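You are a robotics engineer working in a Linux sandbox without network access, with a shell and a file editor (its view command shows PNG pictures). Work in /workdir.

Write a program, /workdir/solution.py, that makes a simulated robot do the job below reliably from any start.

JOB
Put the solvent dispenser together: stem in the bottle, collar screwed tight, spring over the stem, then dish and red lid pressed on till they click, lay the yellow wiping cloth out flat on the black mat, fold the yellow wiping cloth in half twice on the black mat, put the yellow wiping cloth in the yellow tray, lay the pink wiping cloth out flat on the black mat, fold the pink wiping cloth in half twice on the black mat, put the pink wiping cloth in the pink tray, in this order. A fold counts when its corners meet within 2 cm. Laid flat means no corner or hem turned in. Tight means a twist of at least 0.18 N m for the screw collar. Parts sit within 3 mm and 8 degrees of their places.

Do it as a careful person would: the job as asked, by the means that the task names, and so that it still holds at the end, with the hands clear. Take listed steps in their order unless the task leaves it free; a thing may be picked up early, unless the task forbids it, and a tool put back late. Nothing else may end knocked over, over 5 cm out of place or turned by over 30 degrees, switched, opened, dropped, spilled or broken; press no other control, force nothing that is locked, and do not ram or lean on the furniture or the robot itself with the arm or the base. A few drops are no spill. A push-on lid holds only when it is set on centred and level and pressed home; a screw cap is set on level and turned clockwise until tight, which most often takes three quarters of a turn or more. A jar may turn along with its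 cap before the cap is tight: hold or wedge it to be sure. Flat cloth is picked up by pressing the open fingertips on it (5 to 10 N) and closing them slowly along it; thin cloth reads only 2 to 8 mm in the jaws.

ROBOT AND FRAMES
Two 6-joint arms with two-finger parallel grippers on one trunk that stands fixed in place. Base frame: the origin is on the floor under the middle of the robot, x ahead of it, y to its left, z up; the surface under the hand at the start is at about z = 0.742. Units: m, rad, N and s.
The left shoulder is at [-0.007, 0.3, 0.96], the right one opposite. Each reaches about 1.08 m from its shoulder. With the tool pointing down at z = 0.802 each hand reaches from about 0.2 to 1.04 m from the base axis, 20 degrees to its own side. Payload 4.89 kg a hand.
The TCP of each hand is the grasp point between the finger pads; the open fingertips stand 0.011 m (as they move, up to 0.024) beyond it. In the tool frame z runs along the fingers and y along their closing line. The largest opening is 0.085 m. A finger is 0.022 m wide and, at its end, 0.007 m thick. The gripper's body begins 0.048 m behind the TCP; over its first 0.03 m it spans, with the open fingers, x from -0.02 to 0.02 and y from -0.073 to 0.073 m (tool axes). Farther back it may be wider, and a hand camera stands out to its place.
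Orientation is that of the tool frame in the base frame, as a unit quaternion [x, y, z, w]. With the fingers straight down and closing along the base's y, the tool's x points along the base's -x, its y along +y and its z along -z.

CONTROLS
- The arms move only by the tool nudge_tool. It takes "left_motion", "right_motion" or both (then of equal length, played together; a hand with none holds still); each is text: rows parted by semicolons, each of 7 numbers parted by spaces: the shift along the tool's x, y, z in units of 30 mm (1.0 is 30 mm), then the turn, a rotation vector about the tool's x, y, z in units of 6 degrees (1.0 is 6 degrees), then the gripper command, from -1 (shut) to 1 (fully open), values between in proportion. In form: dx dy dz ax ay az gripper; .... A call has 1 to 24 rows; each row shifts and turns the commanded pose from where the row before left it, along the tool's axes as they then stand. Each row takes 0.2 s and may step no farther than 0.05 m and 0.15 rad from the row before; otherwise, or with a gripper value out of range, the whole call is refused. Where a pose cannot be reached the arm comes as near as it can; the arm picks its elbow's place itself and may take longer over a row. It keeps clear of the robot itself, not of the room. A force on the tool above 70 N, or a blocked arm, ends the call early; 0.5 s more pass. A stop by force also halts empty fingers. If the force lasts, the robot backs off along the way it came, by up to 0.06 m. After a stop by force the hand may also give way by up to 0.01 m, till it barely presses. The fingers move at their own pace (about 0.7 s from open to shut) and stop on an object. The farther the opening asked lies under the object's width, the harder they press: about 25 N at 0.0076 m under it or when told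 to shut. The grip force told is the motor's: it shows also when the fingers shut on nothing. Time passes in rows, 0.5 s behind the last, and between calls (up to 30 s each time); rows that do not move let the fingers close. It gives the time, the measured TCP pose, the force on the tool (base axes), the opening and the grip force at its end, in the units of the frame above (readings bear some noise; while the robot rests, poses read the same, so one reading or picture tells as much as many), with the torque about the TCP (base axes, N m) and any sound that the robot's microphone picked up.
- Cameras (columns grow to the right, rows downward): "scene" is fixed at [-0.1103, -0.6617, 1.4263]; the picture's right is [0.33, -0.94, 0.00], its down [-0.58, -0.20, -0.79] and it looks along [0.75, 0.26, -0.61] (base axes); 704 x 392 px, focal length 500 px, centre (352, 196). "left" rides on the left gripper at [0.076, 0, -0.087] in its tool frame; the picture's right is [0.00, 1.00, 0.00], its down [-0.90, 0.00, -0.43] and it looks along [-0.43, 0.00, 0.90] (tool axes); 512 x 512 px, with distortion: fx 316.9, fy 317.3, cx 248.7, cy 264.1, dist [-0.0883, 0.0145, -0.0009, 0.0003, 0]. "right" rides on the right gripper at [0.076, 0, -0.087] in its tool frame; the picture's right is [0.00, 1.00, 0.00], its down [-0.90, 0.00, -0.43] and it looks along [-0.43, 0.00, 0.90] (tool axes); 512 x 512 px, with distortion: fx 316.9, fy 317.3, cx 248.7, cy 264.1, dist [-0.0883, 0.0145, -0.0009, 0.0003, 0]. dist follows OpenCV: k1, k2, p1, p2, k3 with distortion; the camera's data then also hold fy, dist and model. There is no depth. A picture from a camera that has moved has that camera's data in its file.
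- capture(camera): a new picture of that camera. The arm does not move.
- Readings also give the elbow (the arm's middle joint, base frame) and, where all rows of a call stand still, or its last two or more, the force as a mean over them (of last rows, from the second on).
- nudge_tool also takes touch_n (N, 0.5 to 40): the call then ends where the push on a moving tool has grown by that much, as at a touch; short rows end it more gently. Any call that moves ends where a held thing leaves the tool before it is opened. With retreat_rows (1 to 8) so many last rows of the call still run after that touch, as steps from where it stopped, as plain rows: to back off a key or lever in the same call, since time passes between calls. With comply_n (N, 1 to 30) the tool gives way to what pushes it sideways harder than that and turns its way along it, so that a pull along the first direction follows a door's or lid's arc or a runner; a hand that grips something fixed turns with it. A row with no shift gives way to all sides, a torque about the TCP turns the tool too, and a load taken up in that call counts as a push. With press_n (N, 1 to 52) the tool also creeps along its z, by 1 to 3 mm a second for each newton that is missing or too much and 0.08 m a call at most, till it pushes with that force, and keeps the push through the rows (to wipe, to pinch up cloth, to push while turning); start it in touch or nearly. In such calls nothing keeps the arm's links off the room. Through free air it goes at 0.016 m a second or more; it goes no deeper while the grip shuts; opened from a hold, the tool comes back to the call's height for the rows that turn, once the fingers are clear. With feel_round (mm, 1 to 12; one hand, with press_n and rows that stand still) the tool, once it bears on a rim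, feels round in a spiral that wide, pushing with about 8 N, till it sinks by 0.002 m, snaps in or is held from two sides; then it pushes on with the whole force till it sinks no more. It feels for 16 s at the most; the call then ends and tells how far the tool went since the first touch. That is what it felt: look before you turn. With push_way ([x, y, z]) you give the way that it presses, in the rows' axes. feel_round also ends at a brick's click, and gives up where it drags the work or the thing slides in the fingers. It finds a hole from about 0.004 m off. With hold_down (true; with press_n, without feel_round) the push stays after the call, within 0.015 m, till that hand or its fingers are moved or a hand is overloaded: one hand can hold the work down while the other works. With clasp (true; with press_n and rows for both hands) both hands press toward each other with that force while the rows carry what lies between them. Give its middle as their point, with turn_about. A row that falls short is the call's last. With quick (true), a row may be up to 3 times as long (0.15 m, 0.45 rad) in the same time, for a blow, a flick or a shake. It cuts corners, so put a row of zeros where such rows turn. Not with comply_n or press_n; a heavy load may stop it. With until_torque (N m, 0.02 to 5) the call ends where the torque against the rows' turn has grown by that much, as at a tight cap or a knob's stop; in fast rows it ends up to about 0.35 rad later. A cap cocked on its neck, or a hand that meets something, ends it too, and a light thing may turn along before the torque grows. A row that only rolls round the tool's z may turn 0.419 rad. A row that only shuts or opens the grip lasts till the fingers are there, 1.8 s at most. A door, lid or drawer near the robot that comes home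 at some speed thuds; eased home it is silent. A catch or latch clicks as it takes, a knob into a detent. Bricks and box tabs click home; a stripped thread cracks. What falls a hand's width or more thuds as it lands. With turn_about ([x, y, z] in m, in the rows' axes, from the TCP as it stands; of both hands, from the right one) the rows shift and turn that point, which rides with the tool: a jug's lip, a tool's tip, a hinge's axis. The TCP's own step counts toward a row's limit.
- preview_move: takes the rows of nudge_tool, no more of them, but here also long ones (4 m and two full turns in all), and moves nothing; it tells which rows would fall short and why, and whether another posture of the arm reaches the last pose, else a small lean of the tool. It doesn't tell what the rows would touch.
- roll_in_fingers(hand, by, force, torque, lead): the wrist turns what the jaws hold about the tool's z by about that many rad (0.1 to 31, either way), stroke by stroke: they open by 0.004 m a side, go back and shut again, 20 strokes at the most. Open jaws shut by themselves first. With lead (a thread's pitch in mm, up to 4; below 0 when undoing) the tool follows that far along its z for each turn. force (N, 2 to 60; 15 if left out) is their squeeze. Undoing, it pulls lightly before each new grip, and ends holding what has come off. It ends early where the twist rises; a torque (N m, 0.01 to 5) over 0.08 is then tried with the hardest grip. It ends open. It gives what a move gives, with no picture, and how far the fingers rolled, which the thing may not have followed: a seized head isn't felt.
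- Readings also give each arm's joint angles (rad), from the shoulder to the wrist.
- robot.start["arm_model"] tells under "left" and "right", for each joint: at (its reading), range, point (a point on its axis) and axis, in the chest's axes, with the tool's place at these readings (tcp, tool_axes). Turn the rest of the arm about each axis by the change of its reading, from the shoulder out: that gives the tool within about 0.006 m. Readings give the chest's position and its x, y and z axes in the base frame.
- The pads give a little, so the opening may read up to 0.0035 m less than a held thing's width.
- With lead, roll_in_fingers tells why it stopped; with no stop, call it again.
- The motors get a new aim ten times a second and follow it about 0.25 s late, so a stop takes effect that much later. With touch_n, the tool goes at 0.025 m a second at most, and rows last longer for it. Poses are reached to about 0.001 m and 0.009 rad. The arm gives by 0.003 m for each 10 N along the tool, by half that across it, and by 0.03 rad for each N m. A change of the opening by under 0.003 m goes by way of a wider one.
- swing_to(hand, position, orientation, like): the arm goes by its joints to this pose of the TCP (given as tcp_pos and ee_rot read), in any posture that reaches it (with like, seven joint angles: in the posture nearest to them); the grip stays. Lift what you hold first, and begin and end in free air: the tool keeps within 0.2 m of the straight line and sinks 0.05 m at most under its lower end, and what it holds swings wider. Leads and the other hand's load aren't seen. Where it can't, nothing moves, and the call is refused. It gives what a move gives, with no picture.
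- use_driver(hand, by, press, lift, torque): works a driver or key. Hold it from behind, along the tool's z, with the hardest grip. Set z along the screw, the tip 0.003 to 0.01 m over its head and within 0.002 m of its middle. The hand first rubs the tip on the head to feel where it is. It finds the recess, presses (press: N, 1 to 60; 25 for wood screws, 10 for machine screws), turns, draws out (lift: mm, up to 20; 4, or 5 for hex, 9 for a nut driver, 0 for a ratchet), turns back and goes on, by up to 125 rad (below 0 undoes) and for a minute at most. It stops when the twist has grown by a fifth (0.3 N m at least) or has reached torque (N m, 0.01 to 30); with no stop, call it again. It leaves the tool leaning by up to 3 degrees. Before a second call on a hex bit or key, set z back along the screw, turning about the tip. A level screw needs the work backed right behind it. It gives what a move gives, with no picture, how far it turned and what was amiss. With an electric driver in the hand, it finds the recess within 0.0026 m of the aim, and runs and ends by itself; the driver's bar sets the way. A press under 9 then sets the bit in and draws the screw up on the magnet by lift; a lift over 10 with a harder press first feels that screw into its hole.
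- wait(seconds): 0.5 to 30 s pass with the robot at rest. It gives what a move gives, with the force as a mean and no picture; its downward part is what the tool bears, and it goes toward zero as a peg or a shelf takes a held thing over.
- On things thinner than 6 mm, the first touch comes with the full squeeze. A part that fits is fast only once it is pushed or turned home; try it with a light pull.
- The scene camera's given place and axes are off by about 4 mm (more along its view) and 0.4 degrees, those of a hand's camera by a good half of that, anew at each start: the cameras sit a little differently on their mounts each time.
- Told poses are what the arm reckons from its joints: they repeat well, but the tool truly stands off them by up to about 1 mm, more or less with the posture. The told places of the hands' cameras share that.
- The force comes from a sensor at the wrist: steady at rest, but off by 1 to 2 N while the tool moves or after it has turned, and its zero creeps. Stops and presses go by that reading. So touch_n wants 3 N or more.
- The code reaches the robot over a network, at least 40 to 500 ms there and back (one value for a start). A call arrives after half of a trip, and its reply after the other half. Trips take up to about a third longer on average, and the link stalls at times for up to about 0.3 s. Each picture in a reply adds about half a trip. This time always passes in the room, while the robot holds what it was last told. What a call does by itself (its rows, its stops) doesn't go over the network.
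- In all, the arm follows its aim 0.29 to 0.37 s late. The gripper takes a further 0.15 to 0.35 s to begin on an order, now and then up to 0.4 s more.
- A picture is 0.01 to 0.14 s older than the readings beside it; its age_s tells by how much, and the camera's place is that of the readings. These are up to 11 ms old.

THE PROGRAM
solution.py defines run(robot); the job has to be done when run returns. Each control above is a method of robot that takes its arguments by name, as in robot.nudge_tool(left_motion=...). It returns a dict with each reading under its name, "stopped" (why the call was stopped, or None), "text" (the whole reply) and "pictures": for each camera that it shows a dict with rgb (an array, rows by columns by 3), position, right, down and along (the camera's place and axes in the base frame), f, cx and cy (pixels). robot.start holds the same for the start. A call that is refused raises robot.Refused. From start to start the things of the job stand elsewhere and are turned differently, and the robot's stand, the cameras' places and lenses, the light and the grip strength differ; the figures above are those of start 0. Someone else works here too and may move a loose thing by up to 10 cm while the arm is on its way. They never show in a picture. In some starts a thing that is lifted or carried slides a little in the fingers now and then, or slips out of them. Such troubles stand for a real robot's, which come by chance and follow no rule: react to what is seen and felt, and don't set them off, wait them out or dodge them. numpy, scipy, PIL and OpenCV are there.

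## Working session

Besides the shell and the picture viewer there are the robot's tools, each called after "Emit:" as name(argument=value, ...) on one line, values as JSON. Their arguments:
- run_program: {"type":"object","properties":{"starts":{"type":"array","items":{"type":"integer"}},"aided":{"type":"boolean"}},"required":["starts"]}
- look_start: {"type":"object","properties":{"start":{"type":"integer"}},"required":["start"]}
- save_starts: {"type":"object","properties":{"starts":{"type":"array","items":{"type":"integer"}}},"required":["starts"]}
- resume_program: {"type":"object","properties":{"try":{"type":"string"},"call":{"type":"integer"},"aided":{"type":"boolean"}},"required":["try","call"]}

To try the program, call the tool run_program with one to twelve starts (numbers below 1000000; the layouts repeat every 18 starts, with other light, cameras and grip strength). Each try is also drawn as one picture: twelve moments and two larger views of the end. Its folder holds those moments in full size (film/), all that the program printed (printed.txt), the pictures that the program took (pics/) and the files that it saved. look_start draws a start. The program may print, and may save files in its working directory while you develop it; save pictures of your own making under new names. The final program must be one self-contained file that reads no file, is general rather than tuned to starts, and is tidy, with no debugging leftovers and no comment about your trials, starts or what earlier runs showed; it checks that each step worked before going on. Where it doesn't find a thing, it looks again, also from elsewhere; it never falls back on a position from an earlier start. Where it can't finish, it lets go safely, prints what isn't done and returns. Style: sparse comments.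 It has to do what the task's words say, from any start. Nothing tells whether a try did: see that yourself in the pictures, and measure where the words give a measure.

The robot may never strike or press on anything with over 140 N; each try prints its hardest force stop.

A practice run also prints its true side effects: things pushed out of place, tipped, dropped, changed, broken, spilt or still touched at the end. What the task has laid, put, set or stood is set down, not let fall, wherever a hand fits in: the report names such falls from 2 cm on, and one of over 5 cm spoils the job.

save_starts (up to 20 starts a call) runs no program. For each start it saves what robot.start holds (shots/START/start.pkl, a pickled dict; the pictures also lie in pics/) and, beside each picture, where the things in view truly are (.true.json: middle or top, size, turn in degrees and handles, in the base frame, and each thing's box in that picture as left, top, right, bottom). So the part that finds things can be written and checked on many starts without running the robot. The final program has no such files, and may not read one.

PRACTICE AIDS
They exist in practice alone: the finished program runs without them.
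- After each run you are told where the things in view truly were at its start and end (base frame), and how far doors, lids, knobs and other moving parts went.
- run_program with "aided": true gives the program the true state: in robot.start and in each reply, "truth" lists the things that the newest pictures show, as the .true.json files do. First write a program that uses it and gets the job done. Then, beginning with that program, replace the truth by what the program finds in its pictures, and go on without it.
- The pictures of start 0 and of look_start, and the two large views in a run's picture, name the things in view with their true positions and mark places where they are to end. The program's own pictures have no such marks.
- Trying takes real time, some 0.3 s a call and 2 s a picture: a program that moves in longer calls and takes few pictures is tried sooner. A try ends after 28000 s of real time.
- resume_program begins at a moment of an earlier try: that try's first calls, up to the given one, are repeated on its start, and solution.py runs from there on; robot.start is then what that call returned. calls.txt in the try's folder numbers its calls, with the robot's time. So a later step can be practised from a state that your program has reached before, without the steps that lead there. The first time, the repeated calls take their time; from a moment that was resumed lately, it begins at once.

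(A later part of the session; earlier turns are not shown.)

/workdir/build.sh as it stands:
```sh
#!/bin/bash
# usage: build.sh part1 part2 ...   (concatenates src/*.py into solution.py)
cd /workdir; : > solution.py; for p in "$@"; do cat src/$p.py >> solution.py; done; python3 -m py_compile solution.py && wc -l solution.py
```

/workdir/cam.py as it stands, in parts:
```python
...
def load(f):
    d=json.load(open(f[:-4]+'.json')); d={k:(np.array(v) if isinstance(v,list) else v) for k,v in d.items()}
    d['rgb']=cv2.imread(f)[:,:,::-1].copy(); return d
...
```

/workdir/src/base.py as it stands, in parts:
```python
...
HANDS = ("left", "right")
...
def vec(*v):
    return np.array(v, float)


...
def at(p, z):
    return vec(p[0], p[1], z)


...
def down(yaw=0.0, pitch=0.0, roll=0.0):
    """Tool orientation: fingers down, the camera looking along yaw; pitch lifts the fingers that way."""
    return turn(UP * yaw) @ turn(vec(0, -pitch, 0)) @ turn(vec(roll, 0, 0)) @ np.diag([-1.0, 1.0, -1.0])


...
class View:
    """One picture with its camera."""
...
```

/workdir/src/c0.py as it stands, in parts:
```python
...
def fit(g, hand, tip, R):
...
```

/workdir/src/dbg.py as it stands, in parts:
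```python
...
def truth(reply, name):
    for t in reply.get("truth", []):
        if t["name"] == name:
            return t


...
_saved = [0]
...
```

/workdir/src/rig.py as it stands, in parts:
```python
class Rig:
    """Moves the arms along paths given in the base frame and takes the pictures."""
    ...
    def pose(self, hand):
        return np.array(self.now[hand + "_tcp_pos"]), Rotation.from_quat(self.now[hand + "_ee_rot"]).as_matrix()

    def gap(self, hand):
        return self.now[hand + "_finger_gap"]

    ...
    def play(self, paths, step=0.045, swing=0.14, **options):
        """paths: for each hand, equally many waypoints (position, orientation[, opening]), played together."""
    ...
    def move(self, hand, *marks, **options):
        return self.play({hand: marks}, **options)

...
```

```bash
cd /workdir && cat src/base.py src/rig.py src/dbg.py
```

```text
import math

import cv2
import numpy as np
from scipy import ndimage
from scipy.optimize import least_squares
from scipy.spatial.transform import Rotation

TABLE_Z = 0.740
MAT_Z = 0.742
UP = np.array([0.0, 0.0, 1.0])
GAP_MAX = 0.085
HANDS = ("left", "right")


class Trouble(Exception):
    """A step did not work."""


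def vec(*v):
    return np.array(v, float)


def unit(v):
    v = np.asarray(v, float)
    return v / (np.linalg.norm(v) + 1e-12)


def norm(v):
    return float(np.linalg.norm(v))


def at(p, z):
    return vec(p[0], p[1], z)


def heading(a):
    return vec(math.cos(a), math.sin(a), 0.0)


def bearing(v):
    return math.atan2(v[1], v[0])


def wrap(a):
    return (a + math.pi) % (2 * math.pi) - math.pi


def turn(rv):
    return Rotation.from_rotvec(rv).as_matrix()


def rotvec(R):
    return Rotation.from_matrix(R).as_rotvec()


def down(yaw=0.0, pitch=0.0, roll=0.0):
    """Tool orientation: fingers down, the camera looking along yaw; pitch lifts the fingers that way."""
    return turn(UP * yaw) @ turn(vec(0, -pitch, 0)) @ turn(vec(roll, 0, 0)) @ np.diag([-1.0, 1.0, -1.0])


def lean(R, toward, angle):
    """R, tipped so that the fingers point by angle toward a level direction."""
    return turn(np.cross(-UP, unit(at(toward, 0))) * angle) @ R


class Kinematics:
    """Forward and inverse kinematics of one arm."""

    def __init__(self, model, chest):
        keep = [i for i, a in enumerate(model["axis"]) if norm(a) > 0.5]
        self.keep = keep
        self.home = np.array(model["at"])[keep]
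        self.range = np.array(model["range"])[keep]
        self.point = np.array(model["point"])[keep] + chest
        self.axis = np.array([unit(model["axis"][i]) for i in keep])
        self.tcp = np.array(model["tcp"]) + chest
        self.tool = Rotation.from_matrix(np.array(model["tool_axes"]).T).as_matrix()

    def forward(self, q):
        R, t = np.eye(3), np.zeros(3)
        points, axes = [], []
        for p, a, d in zip(self.point, self.axis, q - self.home):
            points.append(R @ p + t)
            axes.append(R @ a)
            J = cv2.Rodrigues(a * d)[0]
            t = t + R @ (p - J @ p)
            R = R @ J
        return R @ self.tcp + t, R @ self.tool, np.array(points), np.array(axes)

    def inverse(self, p, R, q):
        """The joint angles for a pose, followed from q; None if they are out of reach or range."""
        q = np.array(q, float)
        for _ in range(60):
            pc, Rc, points, axes = self.forward(q)
            e = np.r_[p - pc, 0.3 * cv2.Rodrigues(R @ Rc.T)[0].ravel()]
            if norm(e) < 3e-4:
                inside = (q > self.range[:, 0] + 0.04) & (q < self.range[:, 1] - 0.04)
                return q if inside.all() else None
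            J = np.vstack([np.cross(axes, pc - points).T, 0.3 * axes.T])
            dq = np.linalg.solve(J.T @ J + 1e-4 * np.eye(6), J.T @ e)
            q += dq * min(1.0, 0.35 / np.abs(dq).max())
            q[2] = max(q[2], 0.02)
        return None


class View:
    """One picture with its camera."""

    def __init__(self, data):
        self.rgb = np.ascontiguousarray(data["rgb"])
        self.K = np.array([[data["f"], 0, data["cx"]], [0, data.get("fy", data["f"]), data["cy"]], [0, 0, 1.0]])
        self.dist = np.array(data.get("dist", np.zeros(5)), float)
        self.pos = np.array(data["position"], float)
        self.R = Rotation.from_matrix(np.array([data["right"], data["down"], data["along"]]).T).as_matrix()

    def project(self, P):
        P = np.asarray(P, float)
        c = (P - self.pos) @ self.R
        z = np.maximum(c[..., 2], 1e-3)
        x, y = np.clip(c[..., 0] / z, -2, 2), np.clip(c[..., 1] / z, -2, 2)
        k1, k2, p1, p2, k3 = self.dist
        r2 = x * x + y * y
        s = 1 + r2 * (k1 + r2 * (k2 + r2 * k3))
        u = x * s + 2 * p1 * x * y + p2 * (r2 + 2 * x * x)
        v = y * s + p1 * (r2 + 2 * y * y) + 2 * p2 * x * y
        return np.stack([self.K[0, 0] * u + self.K[0, 2], self.K[1, 1] * v + self.K[1, 2]], -1)

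    def rays(self, uv):
        uv = np.asarray(uv, float)
        n = cv2.undistortPointsIter(uv.reshape(-1, 1, 2), self.K, self.dist, None, None, (3, 15, 1e-8)).reshape(-1, 2)
        return (np.c_[n, np.ones(len(n))] @ self.R.T).reshape(uv.shape[:-1] + (3,))

    def on_level(self, uv, z):
        r = self.rays(uv)
        return self.pos + r * ((z - self.pos[2]) / np.minimum(r[..., 2:], -1e-6))

    def sample(self, image, P, how=cv2.INTER_LINEAR):
        uv = self.project(P).astype(np.float32)
        return cv2.remap(image, uv[..., 0], uv[..., 1], how)


class Rig:
    """Moves the arms along paths given in the base frame and takes the pictures."""

    def __init__(self, robot):
        self.robot = robot
        self.now = robot.start
        chest = np.array(robot.start["chest position"])
        self.kin = {h: Kinematics(robot.start["arm_model"][h], chest) for h in HANDS}
        self.opening = {h: self.gap(h) for h in HANDS}

    def pose(self, hand):
        return np.array(self.now[hand + "_tcp_pos"]), Rotation.from_quat(self.now[hand + "_ee_rot"]).as_matrix()

    def gap(self, hand):
        return self.now[hand + "_finger_gap"]

    def force(self, hand):
        return np.array(self.now[hand + "_ft_force"])

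    def joints(self, hand):
        return np.array(self.now[hand + "_joint angles"])[self.kin[hand].keep]

    def call(self, name, **args):
        self.now = getattr(self.robot, name)(**args)
        return self.now

    def look(self, camera):
        return View(self.robot.capture(camera=camera)["pictures"][camera])

    def rows(self, hand, poses):
        p, R = self.pose(hand)
        out = []
        for p1, R1, opening in poses:
            grip = np.clip(2 * opening / GAP_MAX - 1, -1, 1)
            row = np.r_[R.T @ (p1 - p) / 0.03, rotvec(R.T @ R1) / math.radians(6), grip]
            out.append(" ".join("%.4f" % v for v in row))
            p, R = p1, R1
        return out

    def play(self, paths, step=0.045, swing=0.14, **options):
        """paths: for each hand, equally many waypoints (position, orientation[, opening]), played together."""
        poses = {h: [] for h in paths}
        last = {h: self.pose(h) for h in paths}
        for marks in zip(*paths.values()):
            count = 1
            for h, m in zip(paths, marks):
                p, R = last[h]
                count = max(count, math.ceil(norm(m[0] - p) / step), math.ceil(norm(rotvec(R.T @ m[1])) / swing))
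            for h, m in zip(paths, marks):
                p, R = last[h]
                rv = rotvec(R.T @ m[1])
                if len(m) > 2:
                    self.opening[h] = m[2]
                for t in np.arange(1, count + 1) / count:
                    poses[h].append((p + t * (m[0] - p), R @ turn(t * rv), self.opening[h]))
                last[h] = m[:2]
        total = len(next(iter(poses.values())))
        size = math.ceil(total / math.ceil(total / 24))
        rows = {h: self.rows(h, poses[h]) for h in paths}
        for i in range(0, total, size):
            self.call("nudge_tool", **{h + "_motion": ";".join(rows[h][i:i + size]) for h in paths}, **options)
            if self.now["stopped"]:
                break
        return self.now["stopped"]

    def move(self, hand, *marks, **options):
        return self.play({hand: marks}, **options)

    def grip(self, hand, opening):
        self.opening[hand] = opening
        row = "0 0 0 0 0 0 %.4f" % np.clip(2 * opening / GAP_MAX - 1, -1, 1)
        self.call("nudge_tool", **{hand + "_motion": row})
        return self.gap(hand)


def log(*a):
    with open("log.txt", "a") as f:
        print(*[np.round(x, 4).tolist() if isinstance(x, (np.ndarray, float)) else x for x in a], file=f)


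def show(rig, tag="", hand="right"):
    n = rig.now
    extra = {k: v for k, v in n.items() if not k.startswith(("left_", "right_", "chest", "right joints", "left joints", "stopped", "stops so", "hardest")) and k not in ("text", "time_s", "pictures", "truth", "arm_model")}
    log(tag, hand[0], "t", n["time_s"], "p", n[hand + "_tcp_pos"], "F", n[hand + "_ft_force"], "gap", n[hand + "_finger_gap"], (n["stopped"] or "")[:90], extra or "")


def truth(reply, name):
    for t in reply.get("truth", []):
        if t["name"] == name:
            return t


def variant(robot, n):
    return int(round(robot.start["pictures"]["scene"]["position"][0] * 1e4)) % n


_saved = [0]
def save(tag, im):
    _saved[0] += 1
    cv2.imwrite("v%02d_%s.png" % (_saved[0], tag), im[:, :, ::-1] if im.ndim == 3 else im)
```

```bash
cd /workdir && cat src/c0.py src/x3.py r.sh mont.py cam.py
```

```text
TIP = 0.0237
RES = 0.001

def tint(rgb, colour):
    f = cv2.GaussianBlur(rgb.astype(np.float32), (0, 0), 0.8) + 6
    r, g, b = f[..., 0], f[..., 1], f[..., 2]
    if colour == "yellow":
        return np.minimum((np.minimum(r, g) - b) / r / 0.36, (r / g - 0.75) / 0.2)
    return np.minimum((r - g) / r / 0.17, (b - g) / r / 0.05)

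class Plan:
    def __init__(self, view, centre, half=0.3, z=0.745):
        n = int(2 * half / RES)
        self.o = vec(centre[0] + half, centre[1] + half)
        J, I = np.meshgrid(np.arange(n), np.arange(n))
        self.P = np.stack([self.o[0] - I * RES, self.o[1] - J * RES, np.full(I.shape, z)], -1)
        self.view = view
        self.rgb = view.sample(view.rgb, self.P)
    def world(self, ji):
        ji = np.asarray(ji, float)
        return np.stack([self.o[0] - ji[..., 1] * RES, self.o[1] - ji[..., 0] * RES, np.zeros(ji.shape[:-1])], -1)
    def pixel(self, p):
        return (int(round((self.o[1] - p[1]) / RES)), int(round((self.o[0] - p[0]) / RES)))

def outline(view, colour, centre, ymin):
    pl = Plan(view, centre)
    m = (view.sample(tint(view.rgb, colour), pl.P) > 1) & (pl.P[..., 1] > ymin)
    m = cv2.morphologyEx(m.astype(np.uint8), cv2.MORPH_OPEN, np.ones((3, 3)))
    cs, _ = cv2.findContours(m, cv2.RETR_EXTERNAL, cv2.CHAIN_APPROX_NONE)
    c = max(cs, key=cv2.contourArea)
    pts = pl.world(ndimage.gaussian_filter1d(c[:, 0].astype(float), 1.5, axis=0, mode="wrap"))
    s = np.r_[0, np.cumsum(np.linalg.norm(np.diff(np.vstack([pts, pts[:1]]), axis=0), axis=1))]
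    t = np.arange(0, s[-1], 0.001)
    pts = np.stack([np.interp(t, s[:-1], pts[:, k]) for k in range(3)], -1)
    if np.cross(pts, np.roll(pts, -1, 0))[:, 2].sum() < 0:
        pts = pts[::-1]
    return pl, pts, cv2.contourArea(c) * RES ** 2

def corners(pts, arm=35):
    n = len(pts)
    def ang(k):
        a, b = pts - np.roll(pts, k, 0), np.roll(pts, -k, 0) - pts
        return np.arctan2(np.cross(a, b)[:, 2], (a * b).sum(1))
    t = ang(arm) + ang(10)
    out = []
    for i in np.flatnonzero((t == ndimage.maximum_filter1d(t, 31, mode="wrap")) & (ang(arm) > 0.8)):
        a, b = unit(pts[(i - arm) % n] - pts[i]), unit(pts[(i + arm) % n] - pts[i])
        out.append(dict(p=pts[i], i=i, into=unit(a + b), a=a, b=b, wide=math.pi - ang(arm)[i], sharp=math.pi - ang(8)[i]))
    return out

def draw(pl, pts, cs, t, tag, marks=()):
    im = pl.rgb.copy()
    for c in cs:
        cv2.circle(im, pl.pixel(c["p"]), 5, (0, 255, 255), 1); cv2.putText(im, "%d/%d" % (math.degrees(c["wide"]), math.degrees(c["sharp"])), pl.pixel(c["p"]), 0, 0.5, (255, 255, 255), 1)
    for k, c in enumerate(t["own_corners"] if t else []):
        cv2.circle(im, pl.pixel(c), 4, (255, 0, 0), -1)
    for m in marks: cv2.circle(im, pl.pixel(m), 5, (0, 0, 255), -1)
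    if t: cv2.putText(im, "%.2f" % t["lies_open"], (5, 590), 0, 1, (255, 255, 255), 2)
    save(tag, im)

def snap(g, cam, colour):
    r = g.robot.capture(camera=cam)
    t = truth(r, colour + " wiping cloth"); log("TRUTH", t and (t["own_corners"], t["lies_open"], t["top_z"]))
    return View(r["pictures"][cam]), t

def fit(g, hand, tip, R):
    k = g.kin[hand]
    for a in np.radians(np.arange(0, 70, 3)):
        R1 = lean(R, tip - k.point[0], a)
        p = tip - R1[:, 2] * TIP
        q = k.inverse(p, R1, g.joints(hand))
        if q is not None and q[2] > 0.3:
            return p, R1
    log("unreachable", hand, tip)
    return tip - R[:, 2] * TIP, R

def pinch(g, spots, o=0.055, n=4, f=7):
    low = {}
    for h, (c, R) in spots.items():
        low[h] = at(c, MAT_Z + 0.004 + 0.011 * abs(R[2, 0])) - R[:, 2] * 0.0195
    g.play({h: [(low[h] + UP * 0.07, R, o), (low[h] + UP * 0.02, R), (low[h], R)] for h, (c, R) in spots.items()})
    for h in spots: show(g, "down", h)
    for h, (c, R) in spots.items():
        p = g.pose(h)[0]
        g.play({h: [(p, R)] * 3 + [(p, R, x) for x in np.linspace(o, 0, n + 1)[1:]] + [(p, R, 0)]}, press_n=f, push_way=list(R.T @ -UP))
        show(g, "pinch", h)


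def tip_of(g, h):
    p, R = g.pose(h); return p + R[:, 2] * TIP

def hanging(v, colour, anchor):
    m = (tint(v.rgb, colour) > 1).astype(np.uint8)
    J, I = np.meshgrid(np.arange(0, 512), np.arange(0, 512))
    r = v.rays(np.stack([J, I], -1))
    n = unit(at(anchor - v.pos, 0))
    P = v.pos + r * (((anchor - v.pos) @ n) / np.maximum(r @ n, 1e-3))[..., None]
    m &= (np.linalg.norm((P - anchor)[..., :2], axis=-1) < 0.16) & (r[..., 2] / np.linalg.norm(r[..., :2], axis=-1) > -0.12)
    m = cv2.morphologyEx(m, cv2.MORPH_OPEN, np.ones((3, 3)))
    k, lab, st, _ = cv2.connectedComponentsWithStats(m)
    if k < 2: return None
    m = lab == 1 + np.argmax(st[1:, 4])
    z = np.where(m, P[..., 2], 9)
    low = z < z.min() + 0.0015
    uv = vec(J[low].mean(), I[low].mean())
    return uv, P[low].mean(0)

def meet(views, uvs):
    A, b = np.zeros((3, 3)), np.zeros(3)
    Ms = []
    for v, uv in zip(views, uvs):
        d = unit(v.rays(uv)); M = np.eye(3) - np.outer(d, d); A += M; b += M @ v.pos; Ms.append(M)
    p = np.linalg.solve(A, b)
    return p, max(norm(M @ (p - v.pos)) for M, v in zip(Ms, views))

def mark(v, t, tag, uv=None):
    im = v.rgb.copy()
    for k, c in enumerate(t["own_corners"] if t else []):
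        q = tuple(int(x) for x in v.project(c)); cv2.circle(im, q, 4, ((255, 0, 0), (0, 0, 255))[k % 2], -1)
    if uv is not None: cv2.circle(im, (int(uv[0]), int(uv[1])), 7, (0, 255, 255), 1)
    save(tag, im[::-1, ::-1])

def shake(g, h):
    p, R = g.pose(h); g.opening[h] = 0
    poses = [(p + UP * z, R, 0) for z in (-0.08, 0.03, -0.08, 0.03, -0.08, 0, 0)]
    g.call("nudge_tool", **{h + "_motion": ";".join(g.rows(h, poses))}, quick=True); show(g, "shake", h)

PITCH = math.radians(68)
AZ = {"left": -0.95, "right": 1.0}

def grab_low(g, taker, holder, colour, W):
    az = AZ[taker]
    def station(a, z, d=0.15):
        return (at(W - heading(a) * d, z), down(a, PITCH), 0.085)
    g.move(taker, station(az - 0.3, 0.95, 0.17)); show(g, "station", taker)
    v, t = snap(g, taker, colour); uv, p = hanging(v, colour, W); mark(v, t, "h0", uv); log("low", p)
    hp, hR = g.pose(holder)
    g.move(holder, (hp + UP * (0.935 - p[2]), hR))
    v1, t = snap(g, taker, colour); uv1, p = hanging(v1, colour, W); mark(v1, t, "h1", uv1)
    g.move(taker, station(az + 0.3, 0.95, 0.17)); show(g, "station", taker)
    v2, t = snap(g, taker, colour); uv2, p = hanging(v2, colour, W); mark(v2, t, "h2", uv2)
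    p, err = meet([v1, v2], [uv1, uv2]); log("tip", p, err)
    R = down(az, PITCH); goal = p + UP * 0.022 - R[:, 2] * 0.008
    g.move(taker, (goal - heading(az) * 0.10, R), (goal, R), step=0.03)
    g.grip(taker, 0); show(g, "grab", taker)
    v, t = snap(g, taker, colour); mark(v, t, "got")

def swap(g, taker, holder, W):
    tp, hp = tip_of(g, taker), tip_of(g, holder)
    L = min(norm(hp - tp), 0.26)
    s = 1 if taker == "left" else -1
    e = heading(1.9) * s
    mid = at(W, 1.13)
    Rt = down(AZ[taker], 0.6); Rh = down(AZ[holder], 0.6)
    def P(t, R): return (t - R[:, 2] * TIP, R)
    paths = {taker: [], holder: []}
    for a in (-0.9, -0.3, 0.2):
        d = (e * math.cos(a) + UP * math.sin(a)) * L / 2
        f = min(1, (a + 1.57) / 1.2)
        paths[taker].append(P(mid + d, down(AZ[taker], PITCH + (0.6 - PITCH) * f))); paths[holder].append(P(mid - d, Rh))
    g.play(paths); show(g, "swap", taker); show(g, "swap", holder)
    g.grip(holder, 0.085)
    g.play({holder: [(at(W - heading(AZ[holder]) * 0.22, 1.08), Rh)], taker: [g.pose(taker)]})
    g.play({holder: [(at(W - heading(AZ[holder] - 0.3) * 0.2, 0.97), down(AZ[holder] - 0.3, PITCH))], taker: [P(at(W, 1.29), Rt)]}); show(g, "hold", taker); show(g, "hold", holder)

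def run(robot):
    g = Rig(robot)
    var = variant(robot, 3)
    colour = ("yellow", "pink", "pink")[var]
    log("var", colour)
    mat = np.array(truth(robot.start, "black mat")["top"])
    c = mat + (vec(-0.07, 0.32, 0) if colour == "yellow" else vec(0.19, 0.33, 0))
    park = (vec(0.36, 0.2, 1.05), down(-0.8, 0.5))
    g.play({"left": [park], "right": [(at(c, 1.0) - vec(0.03, 0.1, 0), down(0.0))]})
    v, t = snap(g, "right", colour)
    pl, pts, area = outline(v, colour, c, mat[1] - 0.19)
    cs = corners(pts)
    best = min(cs, key=lambda k: abs(k["wide"] - 1.5) + abs(k["sharp"] - 1.6))
    spot = best["p"] + best["into"] * 0.038
    yaw = near = (bearing(best["into"]) + math.pi / 2) % math.pi - math.pi / 2
    g.move("right", (at(spot, 0.88), down(yaw), 0.055))
    pinch(g, {"right": (spot, down(yaw))}, n=2)
    W = vec(0.56, mat[1] + 0.22, 0)
    R = down(AZ["right"], 0.6)
    g.move("right", (at(spot, 0.85), down(yaw)), fit(g, "right", at((spot + W) / 2, 1.15), down(yaw / 2, 0.3)), (at(W, 1.29) - R[:, 2] * TIP, R)); show(g, "lift")
    shake(g, "right")
    grab_low(g, "left", "right", colour, W)
    swap(g, "left", "right", W)
    shake(g, "left")
    grab_low(g, "right", "left", colour, W)
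    swap(g, "right", "left", W)
    g.move("left", (at(W - heading(AZ["left"]) * 0.22, 1.0), down(AZ["left"], 1.4)))
    for a in (1.0, 0.0, -1.0, -2.0):
        g.move("right", (at(W, 1.31), down(a)))
        g.call("wait", seconds=1)
        v, t = snap(g, "left", colour); mark(v, t, "turn")
#!/bin/bash
# r.sh cols scale glob : montage of the newest batch's saved pictures, one row per run; prints logs unless Q=1
cd /workdir; B=${B:-$(ls runs | sort | tail -1 | cut -d_ -f1)}; F=""
for R in $(ls -d runs/${B}_* | sort -V); do
  [ -z "$Q" ] && { echo "== $R"; cut -c1-${W:-170} $R/log.txt | grep -E "${G:-.}"; }
  n=0; for f in $(ls $R/$3 2>/dev/null | tail -n ${T:-$1} | head -n $1); do F="$F $f$CROP"; n=$((n+1)); done
  while [ $n -lt $1 ]; do F="$F tmp/blank.png"; n=$((n+1)); done
done
python3 mont.py tmp/a.png $(( $1 * ${K:-1} )) $2 $F
import sys,cv2,numpy as np
# usage: mont.py out cols scale files...
out,cols,sc=sys.argv[1],int(sys.argv[2]),float(sys.argv[3])
ims=[]
for f in sys.argv[4:]:
    crop=None
    if '@' in f: f,c=f.split('@'); crop=list(map(int,c.split(',')))
    a=cv2.imread(f)
    if crop: a=a[crop[1]:crop[3],crop[0]:crop[2]]
    a=cv2.resize(a,None,fx=sc,fy=sc,interpolation=cv2.INTER_CUBIC if sc>1 else cv2.INTER_AREA)
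    cv2.putText(a,f.split('/')[-1][:-4],(3,14),0,0.45,(0,255,255),1); ims.append(a)
H=max(a.shape[0] for a in ims);W=max(a.shape[1] for a in ims)
rows=(len(ims)+cols-1)//cols
M=np.zeros((rows*H,cols*W,3),np.uint8)
for i,a in enumerate(ims): M[i//cols*H:i//cols*H+a.shape[0],i%cols*W:i%cols*W+a.shape[1]]=a
cv2.imwrite(out,M)
import json,cv2,numpy as np
def load(f):
    d=json.load(open(f[:-4]+'.json')); d={k:(np.array(v) if isinstance(v,list) else v) for k,v in d.items()}
    d['rgb']=cv2.imread(f)[:,:,::-1].copy(); return d
def KD(c):
    return np.array([[c['f'],0,c['cx']],[0,c.get('fy',c['f']),c['cy']],[0,0,1.]]),np.array(c.get('dist',np.zeros(5)),float)
def rays(c,uv):
    K,D=KD(c); n=cv2.undistortPointsIter(np.array(uv,float).reshape(-1,1,2),K,D,None,None,(3,20,1e-9)).reshape(-1,2)
    return n[:,:1]*c['right']+n[:,1:]*c['down']+c['along']
def onz(c,uv,z):
    r=rays(c,uv); return c['position']+r*((z-c['position'][2])/r[:,2])[:,None]
def onx(c,uv,x):
    r=rays(c,uv); return c['position']+r*((x-c['position'][0])/r[:,0])[:,None]
def proj(c,P):
    K,D=KD(c); R=np.array([c['right'],c['down'],c['along']]); Q=(np.array(P,float).reshape(-1,3)-c['position'])@R.T
    return cv2.projectPoints(Q,np.zeros(3),np.zeros(3),K,D)[0].reshape(-1,2)
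def plane(c,o,a,b,n,m,res):
    I,J=np.meshgrid(np.arange(n),np.arange(m))
    P=np.array(o)+I[...,None]*res*np.array(a)+J[...,None]*res*np.array(b)
    uv=proj(c,P).reshape(m,n,2).astype(np.float32)
    return cv2.remap(c['rgb'],uv[...,0],uv[...,1],cv2.INTER_CUBIC)
def grid(im,step,col=(255,255,0)):
    im=im.copy()
    for i in range(0,im.shape[1],step): im[::4,i]=col
    for i in range(0,im.shape[0],step): im[i,::4]=col
    return im
```

View /workdir/start0/pics/000_scene.png

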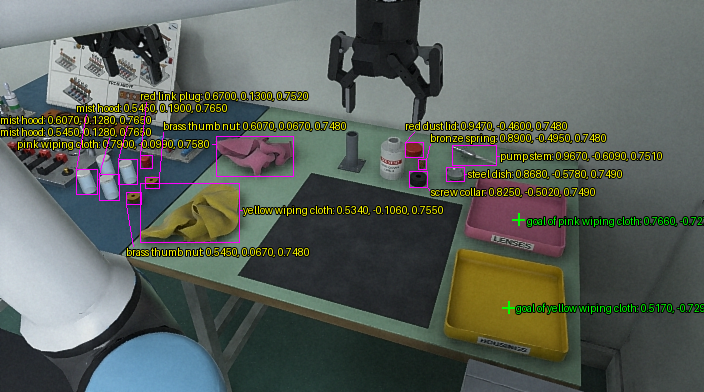

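```bash
cd /workdir && python3 -c "
import json
d=json.load(open('shots/0/pics/000_scene.true.json'))
print(type(d))
for t in (d if isinstance(d,list) else d.values()): print(t)
" | cut -c1-600; ls runs; cat runs/002*/log.txt 2>/dev/null | head -5
```

```text
<class 'dict'>
0.0
[{'name': 'pump stem', 'centre': [0.967, -0.609, 0.751], 'size': [0.03, 0.03, 0.114], 'yaw': 172.0, 'tilt': 82, 'foot_top_z': [0.728, 0.774], 'box': [452, 145, 496, 165]}, {'name': 'bronze spring', 'centre': [0.89, -0.495, 0.748], 'size': [0.018, 0.018, 0.017], 'yaw': 4.0, 'tilt': 0, 'foot_top_z': [0.74, 0.757], 'box': [418, 159, 426, 169]}, {'name': 'screw collar', 'centre': [0.825, -0.502, 0.749], 'size': [0.039, 0.039, 0.018], 'yaw': 12.0, 'tilt': 0, 'foot_top_z': [0.74, 0.758], 'box': [409, 171, 427, 187]}, {'name': 'steel dish', 'centre': [0.868, -0.578, 0.749], 'size': [0.042, 0.042, 0.0
002_start0
003_start0
004_start0
005_start0
005_start13
005_start18
005_start31
006_start0
006_start13
006_start18
006_start31
006_start36
006_start49
006_start54
006_start72
007_start0
007_start13
007_start18
007_start31
```

```bash
cd /workdir && cat > lay.py <<'E'
import json,glob,numpy as np
def things(n):
    out={}
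    for f in sorted(glob.glob(f'shots/{n}/pics/*.true.json')):
        d=json.load(open(f))
        for v in d.values():
            if isinstance(v,list):
                for t in v: out.setdefault(t['name'],t)
    return out
if __name__=='__main__':
    import cv2
    ims=[]
    for n in range(18):
        T=things(n); im=np.full((330,330,3),230,np.uint8)
        m=np.array(T['black mat']['top'])
        def px(p): return (int((m[1]+0.4-p[1])*500),int((m[0]+0.46-p[0])*500))
        cv2.rectangle(im,px(m+[.173,.178,0]),px(m-[.173,.178,0]),(90,90,90),-1)
        cv2.circle(im,px(m+[.24,0,0]),14,(255,255,255),-1);cv2.circle(im,px(m+[.24,0,0]),14,(0,0,0),1);cv2.circle(im,px(m+[.24,0.1,0]),8,(120,120,120),-1)
        for k,c in (('screw collar',(0,0,0)),('bronze spring',(0,140,255)),('steel dish',(255,150,50)),('red dust lid',(0,0,255)),('pink wiping cloth',(200,100,255)),('yellow wiping cloth',(0,220,220))):
            if k in T:
                t=T[k]; cv2.circle(im,px(t['centre']),int(250*(t['size'][0] if 'cloth' not in k else .17)),c,-1 if 'cloth' not in k else 2)
            else: print(n,'missing',k)
        if 'pump stem' in T:
            t=T['pump stem']; a=np.radians(t['yaw']); d=np.array([np.cos(a),np.sin(a),0])*.057; c=np.array(t['centre'])
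            cv2.line(im,px(c-d),px(c+d),(0,160,0),3); cv2.circle(im,px(c+d),4,(0,160,0),-1)
        cv2.putText(im,'%d %.2f %.3f'%(n,m[0],m[1]),(3,320),0,.5,(0,0,0),1); cv2.rectangle(im,(0,0),(329,329),(0,0,0),1); ims.append(im)
    cv2.imwrite('tmp/a.png',np.vstack([np.hstack(ims[i:i+6]) for i in (0,6,12)])); print(list(T))
E
python3 lay.py; python3 - <<'E'
import sys; sys.path.insert(0,'/workdir')
from lay import *
T=things(0)
for k in T:
    if 'bottle' in k or 'tray' in k or 'mat' in k: print(T[k])
E
```

```text
['pump stem', 'bronze spring', 'screw collar', 'steel dish', 'red dust lid', 'yellow wiping cloth', 'black mat', 'yellow tray', 'pink wiping cloth', 'pink tray', 'mist hood', 'brass thumb nut']
{'name': 'black mat', 'top': [0.6, -0.435, 0.742], 'size': [0.356, 0.346], 'yaw': -90.0}
{'name': 'yellow tray', 'top': [0.517, -0.729, 0.744], 'size': [0.184, 0.184], 'yaw': -86.0}
{'name': 'pink tray', 'top': [0.766, -0.727, 0.744], 'size': [0.184, 0.184], 'yaw': -90.0}
```

View /workdir/tmp/a.png

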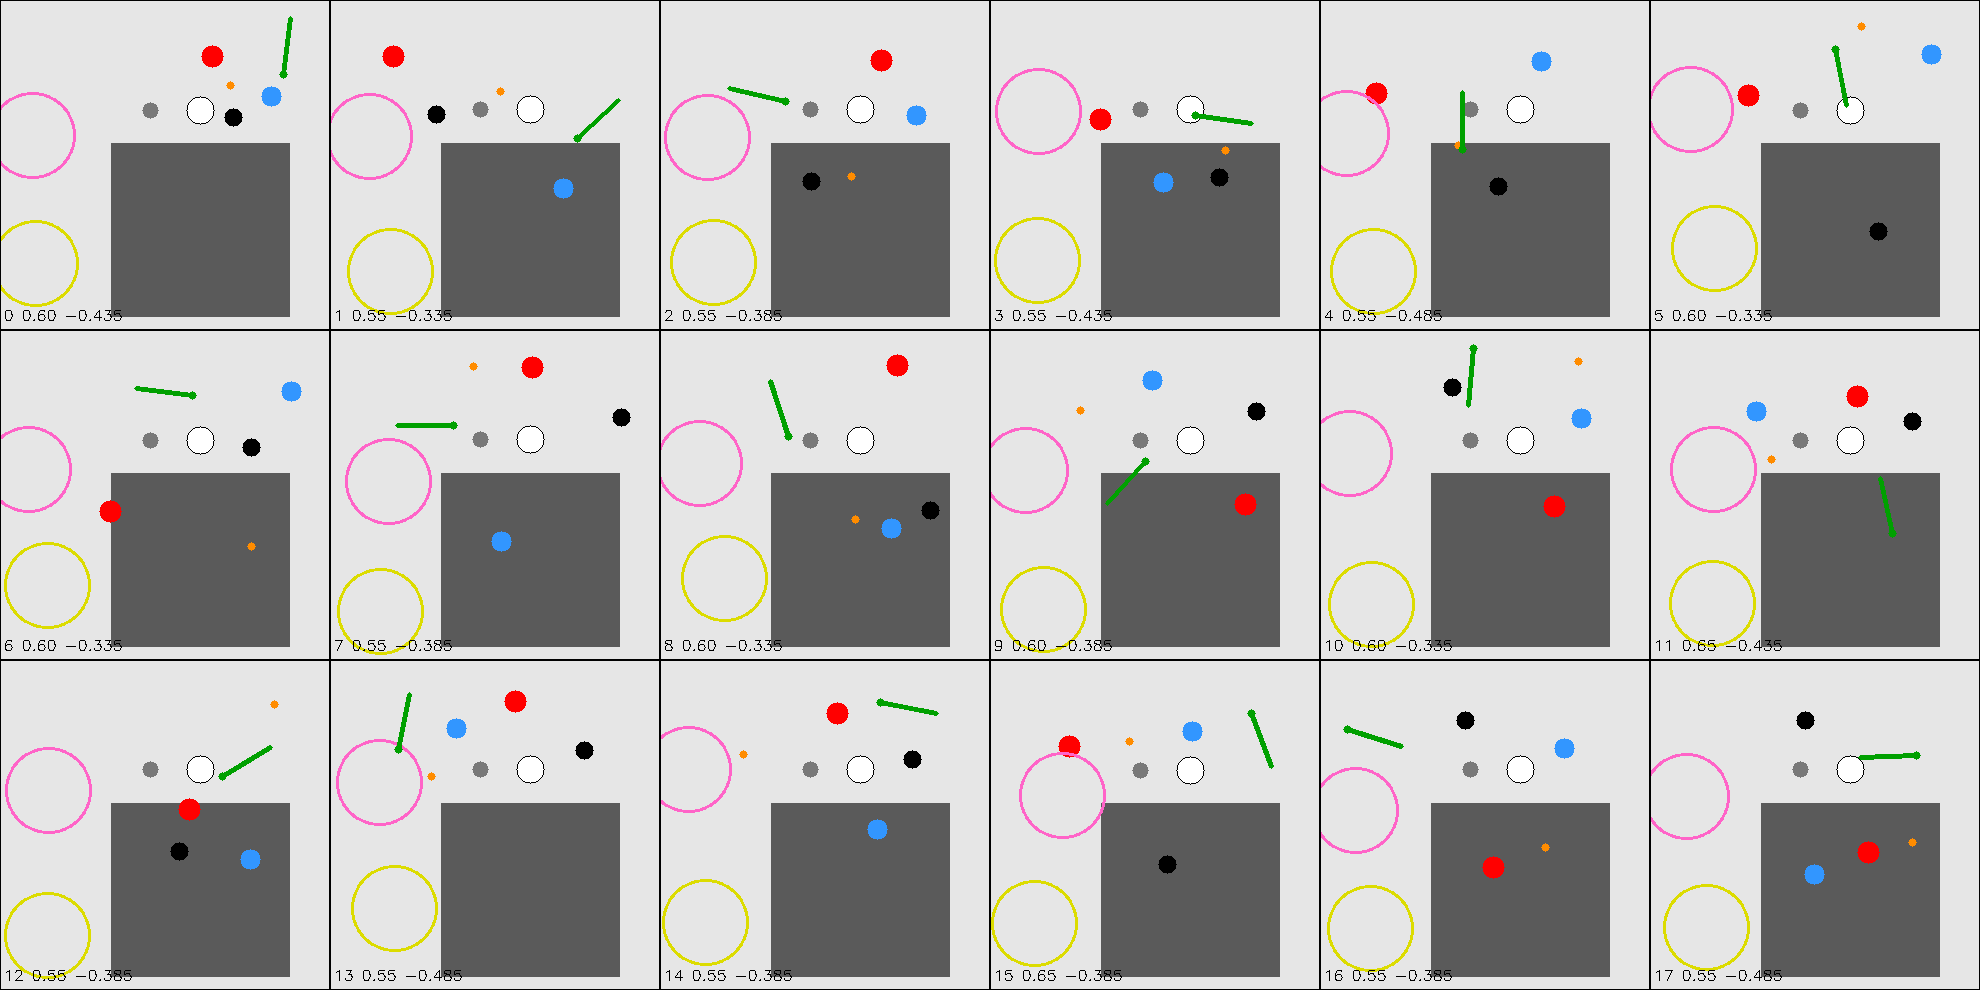

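```bash
cd /workdir && cat >> src/dbg.py <<'E'


import json
def shot(g, cam, tag):
    r = g.robot.capture(camera=cam)
    d = r["pictures"][cam]
    _saved[0] += 1
    name = "s%02d_%s" % (_saved[0], tag)
    cv2.imwrite(name + ".png", d["rgb"][:, :, ::-1])
    meta = {k: (v.tolist() if isinstance(v, np.ndarray) else v) for k, v in d.items() if k != "rgb"}
    meta["truth"] = r.get("truth", [])
    if cam in HANDS:
        meta["tcp"], meta["tool"] = [x.tolist() for x in g.pose(cam)]
        meta["gap"] = g.gap(cam)
    json.dump(meta, open(name + ".json", "w"), default=str)
    return View(d), r
E
cat > src/x4.py <<'E'

def run(robot):
    g = Rig(robot)
    g.play({"left": [(vec(0.36, 0.25, 1.05), down(0.0))], "right": [(vec(0.48, -0.38, 1.17), down(0, -0.2))]})
    v, r = shot(g, "right", "wide")
    mat = np.array(truth(r, "black mat")["top"])
    bottle = mat + vec(0.24, 0, 0)
    T = {t["name"]: t for t in r["truth"]}
    for dy in (-0.08, 0.14):
        g.move("right", (at(mat + vec(0.13, dy, 0), 1.02), down(0, -0.1)))
        v, r = shot(g, "right", "mid"); T.update({t["name"]: t for t in r["truth"]})
    for name in ("pump stem", "screw collar", "bronze spring", "steel dish", "red dust lid"):
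        c = np.array(T[name]["centre"])
        g.move("right", fit(g, "right", at(c, 0.865), down(0.0)))
        shot(g, "right", name.split()[1])
    for a in (-1.5, 0, 1.5):
        g.move("right", (at(bottle, 0.90), down(a)))
        shot(g, "right", "bottle")
E
./build.sh base rig dbg c0 x4
```

```text
364 solution.py
```

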